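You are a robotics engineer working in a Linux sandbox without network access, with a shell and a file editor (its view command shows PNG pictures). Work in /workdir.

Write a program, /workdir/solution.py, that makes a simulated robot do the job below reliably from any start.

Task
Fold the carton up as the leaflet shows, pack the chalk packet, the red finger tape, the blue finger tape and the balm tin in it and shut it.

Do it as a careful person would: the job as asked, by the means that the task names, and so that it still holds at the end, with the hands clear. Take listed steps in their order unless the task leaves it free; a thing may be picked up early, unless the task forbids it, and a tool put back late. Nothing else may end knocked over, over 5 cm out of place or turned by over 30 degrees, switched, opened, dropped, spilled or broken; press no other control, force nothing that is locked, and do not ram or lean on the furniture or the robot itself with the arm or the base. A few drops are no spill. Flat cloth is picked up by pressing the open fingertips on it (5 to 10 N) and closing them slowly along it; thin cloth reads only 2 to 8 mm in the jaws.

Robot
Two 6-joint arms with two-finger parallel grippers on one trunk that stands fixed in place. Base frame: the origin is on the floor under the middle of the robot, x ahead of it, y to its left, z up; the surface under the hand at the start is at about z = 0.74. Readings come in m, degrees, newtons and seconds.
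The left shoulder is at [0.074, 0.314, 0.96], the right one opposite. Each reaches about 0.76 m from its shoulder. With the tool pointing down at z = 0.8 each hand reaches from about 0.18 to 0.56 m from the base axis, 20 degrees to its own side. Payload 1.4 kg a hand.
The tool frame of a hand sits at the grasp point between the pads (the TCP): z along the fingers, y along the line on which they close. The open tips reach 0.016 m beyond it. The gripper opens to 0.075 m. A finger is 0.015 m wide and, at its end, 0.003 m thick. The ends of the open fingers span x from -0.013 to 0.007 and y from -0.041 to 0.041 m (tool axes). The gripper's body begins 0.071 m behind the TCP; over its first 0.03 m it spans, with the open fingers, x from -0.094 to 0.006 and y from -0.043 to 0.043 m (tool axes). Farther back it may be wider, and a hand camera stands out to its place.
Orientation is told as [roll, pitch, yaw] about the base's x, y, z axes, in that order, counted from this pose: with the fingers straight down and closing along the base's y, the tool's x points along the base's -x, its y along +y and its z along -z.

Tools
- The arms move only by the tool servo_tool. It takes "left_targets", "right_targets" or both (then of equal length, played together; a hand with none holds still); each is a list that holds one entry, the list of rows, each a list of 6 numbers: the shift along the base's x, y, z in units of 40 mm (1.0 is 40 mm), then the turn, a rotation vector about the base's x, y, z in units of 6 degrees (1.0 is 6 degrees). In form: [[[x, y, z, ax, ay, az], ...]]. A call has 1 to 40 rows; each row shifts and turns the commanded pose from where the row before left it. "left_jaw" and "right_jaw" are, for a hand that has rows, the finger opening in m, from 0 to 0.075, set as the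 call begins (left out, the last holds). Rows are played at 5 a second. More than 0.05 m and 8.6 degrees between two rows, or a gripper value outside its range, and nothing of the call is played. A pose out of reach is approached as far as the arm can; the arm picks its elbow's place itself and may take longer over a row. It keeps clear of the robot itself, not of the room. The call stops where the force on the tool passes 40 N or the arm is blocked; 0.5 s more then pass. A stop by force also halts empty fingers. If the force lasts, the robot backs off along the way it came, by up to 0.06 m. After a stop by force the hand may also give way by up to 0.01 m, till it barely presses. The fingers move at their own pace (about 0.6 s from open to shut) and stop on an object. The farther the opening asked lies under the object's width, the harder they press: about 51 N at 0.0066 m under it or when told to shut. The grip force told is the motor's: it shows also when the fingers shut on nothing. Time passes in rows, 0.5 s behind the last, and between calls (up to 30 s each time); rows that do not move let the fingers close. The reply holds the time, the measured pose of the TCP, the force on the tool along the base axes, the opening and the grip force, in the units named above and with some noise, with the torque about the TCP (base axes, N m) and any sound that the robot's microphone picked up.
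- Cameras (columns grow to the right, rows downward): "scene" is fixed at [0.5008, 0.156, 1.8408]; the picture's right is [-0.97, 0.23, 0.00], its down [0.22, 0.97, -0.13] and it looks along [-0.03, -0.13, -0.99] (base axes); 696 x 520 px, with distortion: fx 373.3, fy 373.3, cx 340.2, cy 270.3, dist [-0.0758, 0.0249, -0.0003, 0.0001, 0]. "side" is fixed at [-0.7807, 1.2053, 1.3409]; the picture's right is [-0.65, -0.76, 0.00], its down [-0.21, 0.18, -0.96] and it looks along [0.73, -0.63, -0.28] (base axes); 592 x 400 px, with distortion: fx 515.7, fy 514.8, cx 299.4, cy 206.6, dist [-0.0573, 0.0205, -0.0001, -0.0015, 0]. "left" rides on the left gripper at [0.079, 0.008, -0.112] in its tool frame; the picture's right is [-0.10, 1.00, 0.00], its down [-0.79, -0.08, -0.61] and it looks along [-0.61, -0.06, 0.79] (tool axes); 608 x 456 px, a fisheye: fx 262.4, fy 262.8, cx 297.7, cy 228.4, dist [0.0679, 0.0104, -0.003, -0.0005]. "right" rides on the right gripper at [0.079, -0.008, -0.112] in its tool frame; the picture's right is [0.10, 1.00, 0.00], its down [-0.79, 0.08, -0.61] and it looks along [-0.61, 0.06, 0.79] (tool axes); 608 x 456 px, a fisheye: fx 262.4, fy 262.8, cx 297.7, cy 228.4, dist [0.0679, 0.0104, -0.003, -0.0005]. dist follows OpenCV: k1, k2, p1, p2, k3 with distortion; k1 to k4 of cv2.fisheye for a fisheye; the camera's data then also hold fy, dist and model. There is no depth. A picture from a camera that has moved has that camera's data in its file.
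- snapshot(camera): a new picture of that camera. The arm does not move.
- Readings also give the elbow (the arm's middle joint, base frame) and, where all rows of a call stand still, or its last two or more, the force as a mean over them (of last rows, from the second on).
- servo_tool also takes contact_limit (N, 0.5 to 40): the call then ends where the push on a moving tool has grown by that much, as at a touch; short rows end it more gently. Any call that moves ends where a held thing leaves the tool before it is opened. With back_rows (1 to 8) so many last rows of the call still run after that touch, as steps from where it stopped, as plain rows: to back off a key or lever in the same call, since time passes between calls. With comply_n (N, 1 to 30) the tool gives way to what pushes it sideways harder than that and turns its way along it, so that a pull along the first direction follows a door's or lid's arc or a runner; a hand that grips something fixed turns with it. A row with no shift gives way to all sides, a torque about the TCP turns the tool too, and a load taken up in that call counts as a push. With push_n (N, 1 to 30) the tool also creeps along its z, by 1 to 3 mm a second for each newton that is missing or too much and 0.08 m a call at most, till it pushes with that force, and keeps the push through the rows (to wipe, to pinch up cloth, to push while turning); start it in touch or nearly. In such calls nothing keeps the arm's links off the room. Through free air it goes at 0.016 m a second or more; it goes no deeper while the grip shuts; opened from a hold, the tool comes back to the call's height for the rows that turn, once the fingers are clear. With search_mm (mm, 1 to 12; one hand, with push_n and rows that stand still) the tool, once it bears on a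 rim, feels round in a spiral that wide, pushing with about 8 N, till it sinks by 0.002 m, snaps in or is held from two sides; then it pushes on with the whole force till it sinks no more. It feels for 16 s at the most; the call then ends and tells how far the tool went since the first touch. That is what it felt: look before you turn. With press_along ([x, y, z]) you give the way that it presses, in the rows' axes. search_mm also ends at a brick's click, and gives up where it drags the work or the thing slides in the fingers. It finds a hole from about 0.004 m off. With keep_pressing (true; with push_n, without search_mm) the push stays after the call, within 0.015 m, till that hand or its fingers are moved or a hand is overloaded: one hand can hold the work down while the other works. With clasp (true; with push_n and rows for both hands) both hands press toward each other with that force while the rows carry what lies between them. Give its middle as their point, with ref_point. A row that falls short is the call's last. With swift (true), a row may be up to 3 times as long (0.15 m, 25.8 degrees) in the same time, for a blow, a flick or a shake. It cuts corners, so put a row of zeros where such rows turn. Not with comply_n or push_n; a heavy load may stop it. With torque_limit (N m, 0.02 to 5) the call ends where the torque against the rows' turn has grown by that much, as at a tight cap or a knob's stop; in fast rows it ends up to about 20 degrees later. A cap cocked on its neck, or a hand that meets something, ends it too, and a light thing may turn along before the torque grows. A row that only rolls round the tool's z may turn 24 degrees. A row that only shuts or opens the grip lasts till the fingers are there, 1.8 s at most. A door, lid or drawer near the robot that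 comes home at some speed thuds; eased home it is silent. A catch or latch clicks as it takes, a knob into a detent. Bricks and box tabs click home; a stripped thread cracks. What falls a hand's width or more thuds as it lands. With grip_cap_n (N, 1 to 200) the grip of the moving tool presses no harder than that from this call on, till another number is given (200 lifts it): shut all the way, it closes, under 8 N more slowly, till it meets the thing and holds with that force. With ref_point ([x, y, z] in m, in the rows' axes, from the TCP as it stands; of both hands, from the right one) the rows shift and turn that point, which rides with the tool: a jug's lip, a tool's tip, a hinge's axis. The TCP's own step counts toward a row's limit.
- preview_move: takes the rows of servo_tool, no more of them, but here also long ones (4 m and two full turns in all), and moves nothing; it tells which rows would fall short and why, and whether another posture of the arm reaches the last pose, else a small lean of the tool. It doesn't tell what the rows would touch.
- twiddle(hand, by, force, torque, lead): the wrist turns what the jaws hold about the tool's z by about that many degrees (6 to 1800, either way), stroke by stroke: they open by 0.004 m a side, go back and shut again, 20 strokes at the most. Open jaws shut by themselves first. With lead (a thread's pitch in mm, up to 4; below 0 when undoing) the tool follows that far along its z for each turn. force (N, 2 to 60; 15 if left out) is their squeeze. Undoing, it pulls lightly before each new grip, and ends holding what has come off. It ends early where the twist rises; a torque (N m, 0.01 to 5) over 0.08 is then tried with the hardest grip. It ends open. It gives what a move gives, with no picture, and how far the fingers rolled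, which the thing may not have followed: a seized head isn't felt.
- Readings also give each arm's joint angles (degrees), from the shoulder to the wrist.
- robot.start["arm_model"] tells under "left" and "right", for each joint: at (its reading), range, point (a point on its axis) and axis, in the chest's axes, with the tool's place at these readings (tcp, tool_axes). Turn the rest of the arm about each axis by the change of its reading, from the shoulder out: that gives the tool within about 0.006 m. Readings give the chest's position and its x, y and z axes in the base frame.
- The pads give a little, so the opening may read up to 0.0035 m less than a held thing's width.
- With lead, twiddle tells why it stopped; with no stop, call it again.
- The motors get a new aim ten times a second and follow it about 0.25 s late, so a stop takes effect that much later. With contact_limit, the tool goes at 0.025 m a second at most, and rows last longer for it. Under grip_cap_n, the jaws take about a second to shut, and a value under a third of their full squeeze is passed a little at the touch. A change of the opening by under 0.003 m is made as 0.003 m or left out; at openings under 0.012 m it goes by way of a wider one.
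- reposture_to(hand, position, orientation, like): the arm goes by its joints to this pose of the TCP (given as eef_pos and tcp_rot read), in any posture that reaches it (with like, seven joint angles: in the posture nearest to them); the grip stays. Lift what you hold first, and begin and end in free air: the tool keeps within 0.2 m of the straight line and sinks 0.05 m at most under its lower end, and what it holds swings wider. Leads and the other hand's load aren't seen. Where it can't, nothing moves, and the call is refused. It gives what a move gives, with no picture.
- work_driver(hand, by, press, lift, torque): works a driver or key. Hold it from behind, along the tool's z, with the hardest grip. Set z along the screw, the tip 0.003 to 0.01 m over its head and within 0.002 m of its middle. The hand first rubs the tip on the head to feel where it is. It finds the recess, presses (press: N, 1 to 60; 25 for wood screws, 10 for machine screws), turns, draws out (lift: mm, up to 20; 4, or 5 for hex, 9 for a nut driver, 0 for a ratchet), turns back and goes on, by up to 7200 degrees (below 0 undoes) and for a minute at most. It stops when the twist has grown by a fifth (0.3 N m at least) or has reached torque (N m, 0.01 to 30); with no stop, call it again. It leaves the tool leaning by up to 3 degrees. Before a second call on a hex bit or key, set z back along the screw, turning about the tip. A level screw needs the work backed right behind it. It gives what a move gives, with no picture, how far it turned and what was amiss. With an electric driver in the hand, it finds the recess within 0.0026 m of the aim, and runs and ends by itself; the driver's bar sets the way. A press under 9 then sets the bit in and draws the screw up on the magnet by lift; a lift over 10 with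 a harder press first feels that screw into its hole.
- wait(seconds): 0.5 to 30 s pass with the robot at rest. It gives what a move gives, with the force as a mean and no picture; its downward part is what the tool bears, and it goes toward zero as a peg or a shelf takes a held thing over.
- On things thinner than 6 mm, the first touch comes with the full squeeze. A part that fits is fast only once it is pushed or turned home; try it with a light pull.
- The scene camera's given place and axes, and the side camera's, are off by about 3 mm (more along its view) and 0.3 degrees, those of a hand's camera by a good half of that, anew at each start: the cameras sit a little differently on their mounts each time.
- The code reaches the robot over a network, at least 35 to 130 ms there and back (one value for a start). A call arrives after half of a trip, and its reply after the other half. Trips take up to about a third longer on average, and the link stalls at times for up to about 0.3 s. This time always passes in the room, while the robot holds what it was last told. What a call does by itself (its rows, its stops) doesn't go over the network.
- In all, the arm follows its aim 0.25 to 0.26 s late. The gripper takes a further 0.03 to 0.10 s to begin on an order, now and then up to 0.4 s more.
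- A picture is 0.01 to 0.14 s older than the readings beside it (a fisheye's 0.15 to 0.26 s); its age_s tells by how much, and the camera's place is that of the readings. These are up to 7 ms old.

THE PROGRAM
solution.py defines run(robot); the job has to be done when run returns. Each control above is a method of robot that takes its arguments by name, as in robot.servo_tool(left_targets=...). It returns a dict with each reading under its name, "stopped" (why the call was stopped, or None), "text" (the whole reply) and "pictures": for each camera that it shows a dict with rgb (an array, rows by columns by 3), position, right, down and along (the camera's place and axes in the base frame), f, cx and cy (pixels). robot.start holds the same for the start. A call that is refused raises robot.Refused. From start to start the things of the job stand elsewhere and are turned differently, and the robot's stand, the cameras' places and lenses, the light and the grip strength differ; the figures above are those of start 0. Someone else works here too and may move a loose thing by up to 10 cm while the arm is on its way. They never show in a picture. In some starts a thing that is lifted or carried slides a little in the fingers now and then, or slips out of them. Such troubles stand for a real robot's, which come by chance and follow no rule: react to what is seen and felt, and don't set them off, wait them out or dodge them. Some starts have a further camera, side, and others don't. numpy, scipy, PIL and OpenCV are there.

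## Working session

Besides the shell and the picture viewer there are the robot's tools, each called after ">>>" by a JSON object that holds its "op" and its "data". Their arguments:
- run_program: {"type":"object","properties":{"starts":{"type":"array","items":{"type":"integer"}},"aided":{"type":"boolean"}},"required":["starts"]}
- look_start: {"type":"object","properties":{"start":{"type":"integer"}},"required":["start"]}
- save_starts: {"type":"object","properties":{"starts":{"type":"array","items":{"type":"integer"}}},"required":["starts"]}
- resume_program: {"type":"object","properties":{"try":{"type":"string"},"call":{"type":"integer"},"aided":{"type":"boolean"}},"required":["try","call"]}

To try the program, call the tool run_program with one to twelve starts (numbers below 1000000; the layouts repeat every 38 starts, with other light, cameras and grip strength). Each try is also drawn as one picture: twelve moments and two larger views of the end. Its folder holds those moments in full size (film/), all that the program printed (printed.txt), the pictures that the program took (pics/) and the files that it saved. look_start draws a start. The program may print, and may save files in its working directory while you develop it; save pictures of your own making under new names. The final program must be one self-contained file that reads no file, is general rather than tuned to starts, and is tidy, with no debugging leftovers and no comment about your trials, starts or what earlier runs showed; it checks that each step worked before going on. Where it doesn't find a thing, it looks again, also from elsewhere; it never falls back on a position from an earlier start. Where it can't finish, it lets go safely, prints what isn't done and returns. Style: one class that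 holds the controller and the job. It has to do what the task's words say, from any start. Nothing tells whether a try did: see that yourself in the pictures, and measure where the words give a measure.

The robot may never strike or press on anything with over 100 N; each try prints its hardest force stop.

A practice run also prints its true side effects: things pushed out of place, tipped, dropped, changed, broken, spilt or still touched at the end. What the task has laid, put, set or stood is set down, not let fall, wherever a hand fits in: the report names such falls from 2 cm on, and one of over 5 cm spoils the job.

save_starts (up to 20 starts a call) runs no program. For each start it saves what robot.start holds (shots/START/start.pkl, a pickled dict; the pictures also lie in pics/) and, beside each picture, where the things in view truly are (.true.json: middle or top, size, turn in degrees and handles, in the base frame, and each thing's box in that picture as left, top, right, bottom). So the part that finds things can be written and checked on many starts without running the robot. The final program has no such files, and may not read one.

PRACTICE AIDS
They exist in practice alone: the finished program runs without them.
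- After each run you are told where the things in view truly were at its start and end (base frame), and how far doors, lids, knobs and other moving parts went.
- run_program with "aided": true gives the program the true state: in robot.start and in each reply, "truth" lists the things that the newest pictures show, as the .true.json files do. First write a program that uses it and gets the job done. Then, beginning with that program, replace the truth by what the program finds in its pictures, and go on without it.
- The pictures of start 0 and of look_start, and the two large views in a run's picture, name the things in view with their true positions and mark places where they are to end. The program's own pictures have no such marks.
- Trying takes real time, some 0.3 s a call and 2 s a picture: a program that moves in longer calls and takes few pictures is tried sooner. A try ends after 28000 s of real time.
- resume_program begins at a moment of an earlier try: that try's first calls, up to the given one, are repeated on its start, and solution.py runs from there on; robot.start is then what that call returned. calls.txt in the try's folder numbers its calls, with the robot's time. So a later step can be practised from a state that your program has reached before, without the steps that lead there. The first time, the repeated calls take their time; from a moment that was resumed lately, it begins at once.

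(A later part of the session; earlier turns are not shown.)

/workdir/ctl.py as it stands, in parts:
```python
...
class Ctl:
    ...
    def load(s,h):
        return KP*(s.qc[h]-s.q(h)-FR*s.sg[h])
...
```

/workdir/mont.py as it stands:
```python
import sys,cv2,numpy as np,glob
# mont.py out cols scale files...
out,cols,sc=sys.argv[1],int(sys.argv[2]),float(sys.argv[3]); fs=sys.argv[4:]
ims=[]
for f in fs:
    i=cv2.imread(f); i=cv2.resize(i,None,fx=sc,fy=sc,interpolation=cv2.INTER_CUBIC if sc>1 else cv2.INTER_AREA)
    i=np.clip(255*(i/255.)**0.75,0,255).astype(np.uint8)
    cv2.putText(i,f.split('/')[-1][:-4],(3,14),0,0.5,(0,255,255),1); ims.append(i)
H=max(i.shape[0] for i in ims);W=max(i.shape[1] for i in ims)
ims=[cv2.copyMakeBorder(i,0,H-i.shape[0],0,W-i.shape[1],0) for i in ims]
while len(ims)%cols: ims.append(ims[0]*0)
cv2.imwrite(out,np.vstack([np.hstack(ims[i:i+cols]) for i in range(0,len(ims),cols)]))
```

```bash
cd /workdir && python3 - <<'E'
from dev import *
np.set_printoptions(precision=1,suppress=True)
for x in pickle.load(open('runs/021_start23/pics.pkl','rb')):
    if x['k']>72: break
    t=[t for t in x['truth'] if t['name']=='carton'][0]
    print(x['k'],[1e3*(x['pose'][h][0]+x['pose'][h][1]@[0,0,.016]) for h in('left','right')],t['centre'],t['yaw'])
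E
sed -n 34,46p runs/021_start23/log.txt | cut -c1-150
```

```text
1 [array([359.2, 244.2, 931.2]), array([263.2, -70.1, 977.9])] [0.348, 0.058, 0.741] -174.0
10 [array([441.5, 118.9, 861.3]), array([350.4,  -6.8, 742.8])] [0.348, 0.058, 0.741] -174.0
19 [array([456.8,  95.7, 747.8]), array([351.4,  -7.1, 743.3])] [0.348, 0.058, 0.741] -174.0
22 [array([457. ,  95.8, 750.6]), array([351.6,  -6.9, 743.3])] [0.348, 0.058, 0.741] -174.0
25 [array([456.9,  95.9, 753.1]), array([351.5,  -7. , 743.4])] [0.348, 0.058, 0.741] -174.0
28 [array([456.1,  95.4, 757.9]), array([351.7,  -6.8, 743.9])] [0.348, 0.058, 0.741] -174.0
31 [array([466.3,  96.8, 756.3]), array([350. ,  -6.4, 742.6])] [0.348, 0.058, 0.741] -174.0
32 [array([466.3,  96.8, 756.3]), array([350. ,  -6.4, 742.6])] [0.348, 0.058, 0.741] -174.0
41 [array([458. ,  92.6, 749.5]), array([350.5,  -7.1, 743.6])] [0.347, 0.058, 0.741] -174.0
44 [array([458. ,  92.7, 751.3]), array([350.4,  -7.1, 743.6])] [0.347, 0.058, 0.741] -174.0
47 [array([457.7,  92.7, 753.4]), array([350.6,  -6.8, 744.2])] [0.347, 0.058, 0.741] -174.0
50 [array([456.9,  92.9, 756.7]), array([350.4,  -6.9, 744. ])] [0.347, 0.058, 0.741] -174.0
53 [array([466.7,  95.9, 756.7]), array([349. ,  -6.4, 742.5])] [0.347, 0.058, 0.741] -174.0
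54 [array([466.7,  95.9, 756.7]), array([349. ,  -6.4, 742.5])] [0.347, 0.058, 0.741] -174.0
63 [array([458.9,  91.9, 748.5]), array([350.1,  -6.9, 745. ])] [0.346, 0.058, 0.741] -173.0
66 [array([392.3,  94.7, 757.2]), array([352.6,  -1. , 752.1])] [0.347, 0.059, 0.741] -173.0
69 [array([556.7,  89.6, 766.9]), array([306.6,  -7.3, 754.4])] [0.312, 0.057, 0.741] -174.0
70 [array([556.7,  89.6, 766.9]), array([306.6,  -7.3, 754.4])] [0.312, 0.057, 0.741] -174.0
RES N=9 lean=15 tilt=7 D=6 z0=3.0: | 2.3 z4.2 n9.6 t1.0 | 3.9 z5.9 n9.6 t2.1 | 6.5 z8.0 n9.9 t3.2 | 10.5 z11.2 n10.0 t3.2 
52  l tip [503.1 103.3 749.4] err [-10.7  -2.3  -0. ] dr [-1.  2.  0.] F [ 1.4  0.6 -0.8] w 74.9 
53    left  ([0.347, 0.058, 0.741], -174.0, 0)
54    left  ([0.347, 0.058, 0.741], -174.0, 0)
56  l tip [488.2 105.7 762.8] err [-12.5   1.4  -7.2] dr [-0.  3.  0.] F [0.9 0.5 1.5] w 74.9 
58  l tip [492.7 102.2 742.2] err [-5.  -1.8 -1.8] dr [-1.  1.  0.] F [0.1 0.8 0.8] w 74.9 
60  l tip [494.8  99.  742.4] err [ 6.1 -4.1  2.5] dr [-1. -2.  0.] F [-12.9  -0.4  -1.3] w 74.9 
62  l tip [495.7  99.4 743.6] err [ 7.  -3.7  1.1] dr [-2. -2.  0.] F [-13.1  -0.4   1.6] w 74.9 
63    left  ([0.346, 0.058, 0.741], -173.0, 0)
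65  l tip [426.8 103.  744.1] err [-61.7  -0.1  -1. ] dr [ 1. 12.  1.] F [-5.5 -0.1 -2.3] w 74.6 stopped in row 1 (right hand): the force on the tool 
66    left fw=0.3 lfe=0.7 ([0.347, 0.059, 0.741], -173.0, 0)
RES N=12 lean=15 tilt=7 D=6 z0=2.4: | 0.0 z3.6 n13.0 t1.6 | 0.0 z4.1 n5.4 t-2.3 
68  l tip [593.8  95.6 771.6] err [ 80.2 -10.1   1.6] dr [ -4. -17.  -2.] F [-16.8   3.9  12.7] w 74.9 
```

```bash
cd /workdir; ls; wc -l *.py
```

```text
__pycache__
a1.py
a2.py
a3.py
a4.py
a5.py
cal23.pkl
cal24.pkl
cam.py
chk.py
ctl.py
dev.py
edge.py
fing.py
fit0.py
kin.py
last.sh
lay.py
m1.png
m2.png
mont.py
ortho.py
parts.py
pics
prim.py
runs
shots
solution.py
stages.py
start0
summ.py
tab.py
z23left.npy
z23right.npy
   11 a1.py
   27 a2.py
   19 a3.py
   13 a4.py
   24 a5.py
   31 cam.py
   16 chk.py
  130 ctl.py
   42 dev.py
   11 edge.py
   12 fing.py
   64 fit0.py
   24 kin.py
   11 lay.py
   12 mont.py
   21 ortho.py
   14 parts.py
   55 prim.py
   19 solution.py
   22 stages.py
   14 summ.py
   14 tab.py
  606 total
```

```bash
cd /workdir; cat kin.py ctl.py
```

```text
from dev import *
J6=[0,1,3,4,5,6]
class Arm:
    def __init__(s,start,h):
        m=start['arm_model'][h]; o=np.array(start['chest position']); A=np.array(start['chest axes']).T
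        s.q0=np.radians(np.array(m['at'])[J6]); s.lim=np.radians(np.array(m['range'])[J6])
        s.pt=np.array(m['point'])[J6]@A.T+o; s.ax=np.array(m['axis'])[J6]@A.T; s.ax/=np.linalg.norm(s.ax,axis=1,keepdims=True)
        s.p0=A@np.array(m['tcp'])+o; u,_,v=np.linalg.svd(A@np.array(m['tool_axes']).T); s.R0=u@v
    def fk(s,q,full=False):
        R=np.eye(3); t=np.zeros(3); P=[];A=[]
        Rs=Rot.from_rotvec(s.ax*(q-s.q0)[:,None]).as_matrix()
        for i in range(6):
            P.append(R@s.pt[i]+t); A.append(R@s.ax[i]); t=t+R@(s.pt[i]-Rs[i]@s.pt[i]); R=R@Rs[i]
        p=R@s.p0+t; R=R@s.R0
        if not full: return p,R
        P=np.array(P);A=np.array(A); return p,R,np.vstack([np.cross(A,p-P).T,A.T]),P,A
    def ik(s,p,R,q,n=60):
        q=q.copy()
        for i in range(n):
            a,B,J,_,_=s.fk(q,True); e=np.r_[p-a,0.2*logR(R@B.T)]; J[3:]*=.2
            if np.linalg.norm(e)<1e-4: break
            d=np.linalg.solve(J.T@J+1e-5*np.eye(6),J.T@e); d*=min(1,.4/np.abs(d).max()); q=np.clip(q+d,s.lim[:,0],s.lim[:,1])
        return q,np.linalg.norm(e)
def qof(o,h): return np.radians(np.array(o[h+'_joint angles'])[J6])
from kin import *
import sys
FR=np.radians([.4,1.35,1.2,1.05,.8,.58])
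def grav(P,A,p,R):
    C=np.array([(P[1]+P[2])/2,(P[2]+P[3])/2,(P[3]+P[4])/2,P[4],p+R@[-.044,0,-.1]]); m=np.array([1.3,1,.45,.4,.7])
    M=np.cumsum(m[::-1])[::-1]; S=np.cumsum((C*m[:,None])[::-1],0)[::-1]
    return np.r_[0,np.einsum('ij,ij->i',A[1:],np.cross(S-M[:,None]*P[1:],[0,0,-9.81]))]
KP=np.array([80,80,80,10,10,10.])
FLEX=np.radians([.12,.08,.15,.55,.55,.55])
SIG=np.r_[np.radians([2]*6),np.radians([.1,.2,.5,.5]),[.004]*3,np.radians([.4]*2),[.006]*2,[.002]*3]
class TArm(Arm):
    z=np.zeros(len(SIG))
    def true(s,q,z=None):
        z=s.z if z is None else z
        p,R,J,P,A=s.fk(q,True); g=grav(P,A,p,R)-[0,9,5,.5,0,0]
        p,R,J,P,A=s.fk(q+z[:6]+np.r_[0,z[6:10],0]*g,True); T=rv(np.r_[z[13:15],0])
        p=p+z[15]*(P[2]-P[1])+z[16]*(P[3]-P[2])+R@z[17:20]
        return P[0]+T@(p-P[0])+z[10:13],T@R
    def calib(s,S):
        from scipy.optimize import least_squares
        def res(u):
            r=[]
            for x in S:
                a,A=s.fk(x['q']); b,B=s.true(x['q'],u*SIG); r.append(np.r_[(x['pt']-x['pr']-(b-a))*1e3,np.degrees(logR(x['Rt']@x['Rr'].T@A@B.T))*4])
            return np.r_[np.ravel(r),u]
        s.z=least_squares(res,s.z*0,loss='soft_l1').x*SIG
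    def tik(s,p,R,q):
        q=q.copy()
        for i in range(40):
            a,B=s.true(q); J=s.fk(q,True)[2]; e=np.r_[p-a,0.2*logR(R@B.T)]; J[3:]*=.2
            if np.linalg.norm(e)<1e-4: break
            d=np.linalg.solve(J.T@J+1e-5*np.eye(6),J.T@e); d*=min(1,.4/np.abs(d).max()); q=np.clip(q+d,s.lim[:,0]+.06,s.lim[:,1]-.06)
        return q,np.linalg.norm(e)
class Ctl:
    def __init__(s,robot,seed,state=None):
        s.r=robot; s.o=robot.start; s.f=open('log.txt','w'); s.arm={}; D=pickle.load(open(f'/workdir/cal{seed}.pkl','rb')); s.k=0; s.hist=[]
        for h in('left','right'):
            a=s.arm[h]=TArm(D['start'],h)
            try: a.z=np.load(f'/workdir/z{seed}{h}.npy')
            except Exception: a.calib([x for x in D['out'] if x['h']==h and x['rms']<.42 and x['n']>130]); np.save(f'/workdir/z{seed}{h}.npy',a.z)
        s.qc={h:s.q(h) for h in s.arm}; s.qd={h:s.q(h) for h in s.arm}; s.sg={h:np.zeros(6) for h in s.arm}; s.ft={h:np.zeros(6) for h in s.arm}
        if state:
            s.qc,s.qd,s.sg,s.ft=pickle.load(open(f'/workdir/runs/{state[0]}/states.pkl','rb'))[state[1]]; s.k=state[1]
        s.states={}; s.pics=[]
    def log(s,*a): print(*a,file=s.f,flush=True)
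    def q(s,h):
        return s.arm[h].ik(np.array(s.o[h+'_eef_pos']),rpy2R(s.o[h+'_tcp_rot']),qof(s.o,h),3)[0]*.5+.5*qof(s.o,h)
    def load(s,h):
        return KP*(s.qc[h]-s.q(h)-FR*s.sg[h])
    def pose(s,h): return s.arm[h].true(s.q(h)-FLEX*s.load(h))
    def force(s,h,t):
        p,R,J,_,_=s.arm[h].fk(s.q(h),True); Jt=J[:3]+np.cross(J[3:].T,R@t).T; W=1/(FR*KP)
        return np.linalg.lstsq(Jt.T*W[:,None],s.load(h)*W,rcond=None)[0]
    def aim(s,h): return s.arm[h].true(s.qd[h])
    def tip(s,h,t=(0,0,.016)): p,R=s.pose(h); return p+R@t
    def count(s):
        s.k+=1; s.states[s.k]=pickle.loads(pickle.dumps((s.qc,s.qd,s.sg,s.ft))); pickle.dump(s.states,open('states.pkl','wb'))
    def path(s,h,wps,v,w,t):
        a=s.arm[h]; q=s.qd[h]; p,R=a.true(q); p=p+R@t; Q=[]
        f0=s.ft[h][:3]
        for P,B,*F in wps:
            F=np.array(F[0],float) if F else np.zeros(3)
            P=p if P is None else np.array(P,float); B=R if B is None else B; d=P-p; r=logR(B@R.T)
            n=max(1,int(np.ceil(max(np.linalg.norm(d)/v,np.degrees(np.linalg.norm(r))/w,np.linalg.norm(F-f0)/3))))
            for i in range(1,n+1):
                Ri=rv(r*i/n)@R; q,e=a.tik(p+d*i/n-Ri@t,Ri,q); Q.append(np.r_[q,f0+(F-f0)*i/n,t])
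                if e>2e-3: s.log('!! IK',h,round(e,4),np.degrees(q).round(0)); raise RuntimeError('ik')
            p,R,f0=P,B,F
        return Q
    def jpath(s,h,P,B,t=(0,0,.016),seed=None):
        a=s.arm[h]; q0=s.qd[h]; P=np.array(P,float)
        if seed is None: seed=np.radians([0,30,100,30,90,0]); seed[0]=q0[0]
        q,e=a.tik(P-B@t,B,seed)
        if e>2e-3: s.log('!! IK',h,round(e,4),np.degrees(q).round(0))
        n=int(np.ceil(np.abs(q-q0).max()/np.radians(4)))+1
        return [np.r_[q0+(q-q0)*i/n,0,0,0,t] for i in range(1,n+1)]
    def play(s,Q,lj=None,rj=None,tag='',t=(0,0,.016),ff=1,ease=True,brace=0,**kw):
        rows={}
        if ease:
            for h,L in Q.items():
                L=np.array([np.r_[s.qd[h],s.ft[h]]]+list(L)); n=len(L)-1
                if n>1:
                    m=n+3; sp=np.minimum(1,np.minimum((np.arange(m)+1)/2.5,(m-np.arange(m))/4.)); u=np.cumsum(sp)/sp.sum()*n
                    Q[h]=np.stack([np.interp(u,np.arange(n+1),L[:,j]) for j in range(12)],1)
        shown=list(Q)
        if brace:
            h=shown[0]; g='left' if h=='right' else 'right'; Q[g]=[np.r_[s.qd[g],-brace*x[6:8],s.ft[g][2:]] for x in Q[h]]
        for h,L in Q.items():
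            a=s.arm[h]; rows[h]=[]; p,R=a.fk(s.qc[h])
            for x in L:
                q=x[:6]; s.ft[h]=x[6:].copy(); _,B,J,_,_=a.fk(q,True); tau=(J[:3]+np.cross(J[3:].T,B@x[9:]).T).T@x[6:9]
                s.sg[h]=np.clip(s.sg[h]+(q-s.qd[h])/np.radians(.15),-1,1); s.qd[h]=q; s.qc[h]=np.clip(q+ff*FR*s.sg[h]+tau*(1/KP+FLEX),a.lim[:,0]+.02,a.lim[:,1]-.02)
                P,B=a.fk(s.qc[h]); d=P-p; r=np.degrees(logR(B@R.T)); n=int(max(np.linalg.norm(d)/.048,np.linalg.norm(r)/8.4))+1
                rows[h]+=[list(map(float,np.r_[d/.04,r/6]/n))]*n; p,R=P,B
        N=max(len(r) for r in rows.values())
        for i in range(0,N,40):
            a=dict(kw)
            for h,r in rows.items(): a[h+'_targets']=[(r+[[0.]*6]*N)[i:min(N,i+40)]]
            pv=s.r.preview_move(**{k:v for k,v in a.items() if 'targets' in k})['text']; s.count()
            if 'would fall' in pv: s.log('!! SHORT',tag,pv[:300]); raise RuntimeError('short')
            if lj is not None: a['left_jaw']=lj
            if rj is not None: a['right_jaw']=rj
            s.o=s.r.servo_tool(**a); s.count()
        for h in shown:
            p,R=s.pose(h); P,B=s.aim(h); s.hist.append((h,s.qd[h],s.qc[h],s.q(h),s.sg[h]))
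            s.log(s.k,tag,h[0],'tip',((p+R@t)*1e3).round(1),'err',((p+R@t-P-B@t)*1e3).round(1),'dr',np.degrees(logR(R@B.T)).round(0),'F',s.force(h,t).round(1),'w',round(s.o[h+'_width']*1e3,1),s.o['stopped'] or '',*[f'{k}:{v}' for k,v in s.o.items() if 'sound' in k or 'short' in k or 'hear' in k])
    def go(s,left=None,right=None,v=.02,w=5,t=(0,0,.016),**kw):
        s.play({h:s.path(h,x if isinstance(x,list) else [x],v,w,np.array(t)) for h,x in(('left',left),('right',right)) if x is not None},t=np.array(t),**kw)
    def jgo(s,left=None,right=None,t=(0,0,.016),**kw):
        s.play({h:s.jpath(h,*x,t=np.array(t)) for h,x in(('left',left),('right',right)) if x is not None},t=np.array(t),**kw)
    def snap(s,c):
        o=s.r.snapshot(camera=c); s.count(); s.truth=o.get('truth') or []; pic=o['pictures'][c]
        cv2.imwrite(f'p{s.k:03d}{c[:2]}.png',pic['rgb'][...,::-1])
        s.pics.append(dict(k=s.k,c=c,pic=pic,pose={h:s.pose(h) for h in s.arm},read={h:(np.array(s.o[h+'_eef_pos']),rpy2R(s.o[h+'_tcp_rot'])) for h in s.arm},truth=s.truth,w={h:s.o[h+'_width'] for h in s.arm}))
        s.state(s.truth,c); return pic
    def state(s,T,c=''):
        s.log(s.k,'  ',c,' '.join(f"{''.join(w[0] for w in t['name'].split()[1:])}={t['now']:.1f}" for t in T if 'now' in t and abs(t['now'])>.25),*[(t['centre'],t['yaw'],t['tilt']) for t in T if t['name']=='carton'])
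    def wait(s,t): s.o=s.r.wait(seconds=t); s.count()
    def ang(s,n): return ([t['now'] for t in s.truth if t['name']=='carton '+n]+[np.nan])[0]
    def done(s): pickle.dump(s.pics,open('pics.pkl','wb')); pickle.dump(s.hist,open('hist.pkl','wb'))
def tool(z,x):
    z=np.array(z,float); z/=np.linalg.norm(z); x=np.array(x,float); x=x-z*(x@z); x/=np.linalg.norm(x); return np.stack([x,np.cross(z,x),z],1)

class Frame:
    def __init__(s,x,y,yaw): s.o=np.array([x,y,.74]); s.R=Rz(yaw)
    def __call__(s,x,y,z): return s.o+s.R@[x,y,z]
    def v(s,x,y,z): return s.R@[x,y,z]
    def inv(s,p): return s.R.T@(p-s.o)
def sd(d): return np.sin(np.radians(d))
def cd(d): return np.cos(np.radians(d))
```

```bash
cd /workdir; cat prim.py stages.py solution.py last.sh
```

```text
from ctl import *
Z=np.array([0,0,1.])
def frame(c,cam='scene'):
    c.snap(cam); t=[t for t in c.truth if t['name']=='carton']
    if t: c.C=Frame(*t[0]['centre'][:2],t[0]['yaw'])
    return c.C
def hold(c,h,P,R,F=25):
    j={h[0]+'j':0}
    c.go(**{h:(P+.07*Z,R)},**j); c.go(**{h:(P+.008*Z,R)},v=.012); c.go(**{h:(P+.003*Z,R,[0,0,-F])},v=.004)
def up(c,h,z=.09):
    p,R=c.aim(h); p=p+R@[0,0,.016]; c.go(**{h:[(p,R),(np.r_[p[:2],.74+z],R)]})
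def park(c,h):
    s=1 if h=='left' else -1; up(c,h,.12); c.go(**{h:([.33,.3*s,.88],R0)})
def drag(c,D,F=9):
    C=frame(c); pts={'left':(0,-.05),'right':(0,.2)}; R={'left':Rx(-10)@R0,'right':Rx(10)@R0}
    c.go(**{h:(C(*pts[h],.06),R[h]) for h in pts},lj=0,rj=0); c.go(**{h:(C(*pts[h],.008),R[h]) for h in pts},v=.012)
    c.go(**{h:(C(*pts[h],.003),R[h],[0,0,-F]) for h in pts},v=.004)
    A={}
    for h in pts:
        P=D(*pts[h],.003); d=P-C(*pts[h],.003); f=d/np.linalg.norm(d)*F*.3-F*Z; A[h]=[(C(*pts[h],.003),R[h],f),(P,R[h],f),(P,R[h],-F*Z)]
    c.go(**A,v=.008,tag='drag'); c.go(**{h:[(D(*pts[h],.003),R[h]),(D(*pts[h],.08),R[h])] for h in pts})
def crease(c,h,H,u,r,cam,lean=0,k=.22,end=172,N=9,first=28,name='',tilt=7,shut=0):
    w=.075; e=np.cross(Z,u); e=e*np.sign(e@cam)
    def ori(t): return rv(np.cross(Z,e)*np.radians(lean))@tool(-u*sd(t)-Z*cd(t),e)
    R=ori(tilt)
    T=np.array([.005 if lean>=0 else -.006,np.sign(R[:,1]@u)*w/2,.016]); j={h[0]+'j':w}
    go=lambda x,**kw:c.go(**{h:x},t=T,**kw)
    rad=lambda a:u*cd(a)+Z*sd(a); tan=lambda a:-u*sd(a)+Z*cd(a)
    M=lambda a:k*min(1,a/12)
    go((H+u*(r+.009)+.07*Z,R),**j)
    go((H+u*(r+.009)+.004*Z,R),v=.012)
    go([(H+u*(r+.009),R,-6*Z),(H+u*(r+.003),R,-6*Z-u*3),(H+u*r,R,-6*Z-u*6),(H+u*r,R,-5*Z-u*N),(H+u*r,R,-2*Z-u*N)],v=.003,brace=.6,tag='bite')
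    go([(H+rad(a)*r,R,-rad(a)*N+tan(a)*1.25*M(a)/r) for a in np.arange(4,first+.1,4)],v=.01,brace=.6,tag='lift'); c.snap(h)
    go((H+rad(first)*r+u*.026,R),v=.01,brace=.6,tag='rel'); c.snap(h)
    if c.ang(name)<3: return False
    if shut:
        R=ori(shut); T[1]=-np.sign(T[1])*.002; tilt=shut-14; go((H+rad(first)*r+u*.026,R),**{h[0]+'j':0})
    go((H+u*(r+.012)+.003*Z,R),v=.012)
    L=[]
    for a in np.arange(8,end+.1,4):
        m=min(.007+a*.00006,.010); n=N*.7*np.clip((70-a)/40,0,1)
        P=H+rad(a)*r-m*Z-u*m*sd(tilt) if a<86-tilt else H+rad(a)*(r-m)-tan(a)*.0015+.0015*Z
        L.append((P,R,-rad(a)*n+tan(a)*M(a)/(r-(m if a>80 else 0))*(.85 if a>50 else 1)))
    go(L[:21],v=.01,brace=.6,tag='f90'); c.snap(h)
    go(L[21:]+([(L[-1][0],R,L[-1][2]*2)] if end>160 else []),v=.01,brace=.6,tag='flat'); c.snap(h)
    go([(H+rad(a)*(r-.008)-tan(a)*.003,R) for a in np.arange(end,85,-12)]+[(H+u*.012+Z*.07,R)],v=.015,brace=.6,tag='back'); c.snap(h)
    return True
def main(robot,stages,res=None,seed=23):
    c=Ctl(robot,seed,res and res[:2]); on=not res
    try:
        for f in stages:
            on=on or f.__name__==res[2]
            if on: c.log('#### stage',f.__name__,c.k); f(c)
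        c.log('#### end',c.k)
    finally: c.done()
from prim import *
HR=Rx(30)@R0; HL=Rx(-30)@R0
def place(c):
    drag(c,Frame(.375,.09,180))
def sides(c):
    C=frame(c); c.go(left=(C(0,-.12,.12),Rz(-45)@R0))
    hold(c,'right',C(0.0,.065,0),HR); C=frame(c,'left')
    crease(c,'left',C(-.0965,-.02,0),C.v(-1,0,0),.0492,C.v(0,-1,0),15,name='left side',end=148)
    C=frame(c,'left'); up(c,'left')
    crease(c,'left',C(.0965,-.02,0),C.v(1,0,0),.0492,C.v(0,-1,0),15,name='right side',end=140)
    up(c,'left'); up(c,'right')
def wings(c):
    C=frame(c); c.go(right=(C(0,.3,.12),Rz(45)@R0),left=(C(0,.1,.12),HL))
    hold(c,'left',C(0.0,.15,0),HL); C=frame(c,'right')
    crease(c,'right',C(-.092,.228,0),C.v(-1,0,0),.0407,C.v(0,1,0),15,name='left lid wing',k=.2,first=32)
    C=frame(c,'right'); up(c,'right')
    crease(c,'right',C(.092,.228,0),C.v(1,0,0),.0407,C.v(0,1,0),15,name='right lid wing',k=.2,first=32)
    up(c,'right'); c.go(right=(C(0,.33,.1),R0)); up(c,'left',.02)
def flap(c):
    C=frame(c); hold(c,'left',C(0,.215,0),Rx(-35)@R0); C=frame(c,'right')
    crease(c,'right',C(0,.2835,0),C.v(0,1,0),.0415,C.v(1,0,0),0,name='lid flap',k=.25,N=10,first=32,shut=35)
    up(c,'right'); up(c,'left')
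import sys; sys.path.insert(0,'/workdir')
from stages import *
def test(c):
    C=frame(c); c.go(left=(C(-.1,-.05,.12),R0))
    hold(c,'right',C(0.0,.065,0),HR); h='left'; r=.0492; w=.075
    for N,lean,tilt,D in((7,15,7,6),(9,15,7,6),(12,15,7,6),(7,3,7,6),(9,3,7,6),(9,15,7,12),(7,15,7,12),(9,15,13,6),(9,25,5,6),(6,10,10,12)):
        C=frame(c,'left'); H=C(-.0965,-.03,0); u=C.v(-1,0,0); e=C.v(0,-1,0)
        R=rv(np.cross(Z,e)*np.radians(lean))@tool(-u*sd(tilt)-Z*cd(tilt),e); T=np.array([.005,w/2,.016]); go=lambda x,**kw:c.go(**{h:x},t=T,**kw)
        rad=lambda a:u*cd(a)+Z*sd(a); tan=lambda a:-u*sd(a)+Z*cd(a)
        go((H+u*(r+.012)+.03*Z,R)); go((H+u*(r+.009)+.004*Z,R),v=.012)
        go([(H+u*(r+.009),R,-5*Z),(H+u*(r+.003),R,-5*Z-u*3),(H+u*r,R,-5*Z-u*6),(H+u*r,R,-D*Z-u*N),(H+u*r,R,-2*Z-u*N)],v=.003,brace=.6)
        out=f'RES N={N} lean={lean} tilt={tilt} D={D} z0={c.tip(h,T)[2]*1e3-740:.1f}: '
        for a,f in((3,1),(6,2.5),(9,4),(11,5),(11,6),(11,7),(11,8)):
            go((H+rad(a)*r,R,-rad(a)*N+tan(a)*f),v=.01,brace=.6,ease=False); c.snap(h); ls=c.ang('left side'); F=c.force(h,T); p=c.tip(h,T)-H
            out+=f'| {ls:.1f} z{p[2]*1e3:.1f} n{-F@u:.1f} t{F[2]:.1f} '
            if ls>9 or p@u<r-.02: break
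        c.log(out)
        go([(H+u*(r+.0)+.03*Z,R),(H+u*(r+.025)+.03*Z,R)] if ls<3 else [(H+rad(11)*r+u*.025,R)],brace=.6); c.snap(h)
def run(robot): main(robot,[test])
#!/bin/bash
cd /workdir; D=$(ls -d runs/*|tail -1); echo $D; tail -n ${3:-80} $D/log.txt; F=$(ls $D/p[0-9]*.png | tail -n ${1:-12}); [ -n "$F" ] && python3 mont.py m1.png ${4:-4} ${2:-.6} $F
```

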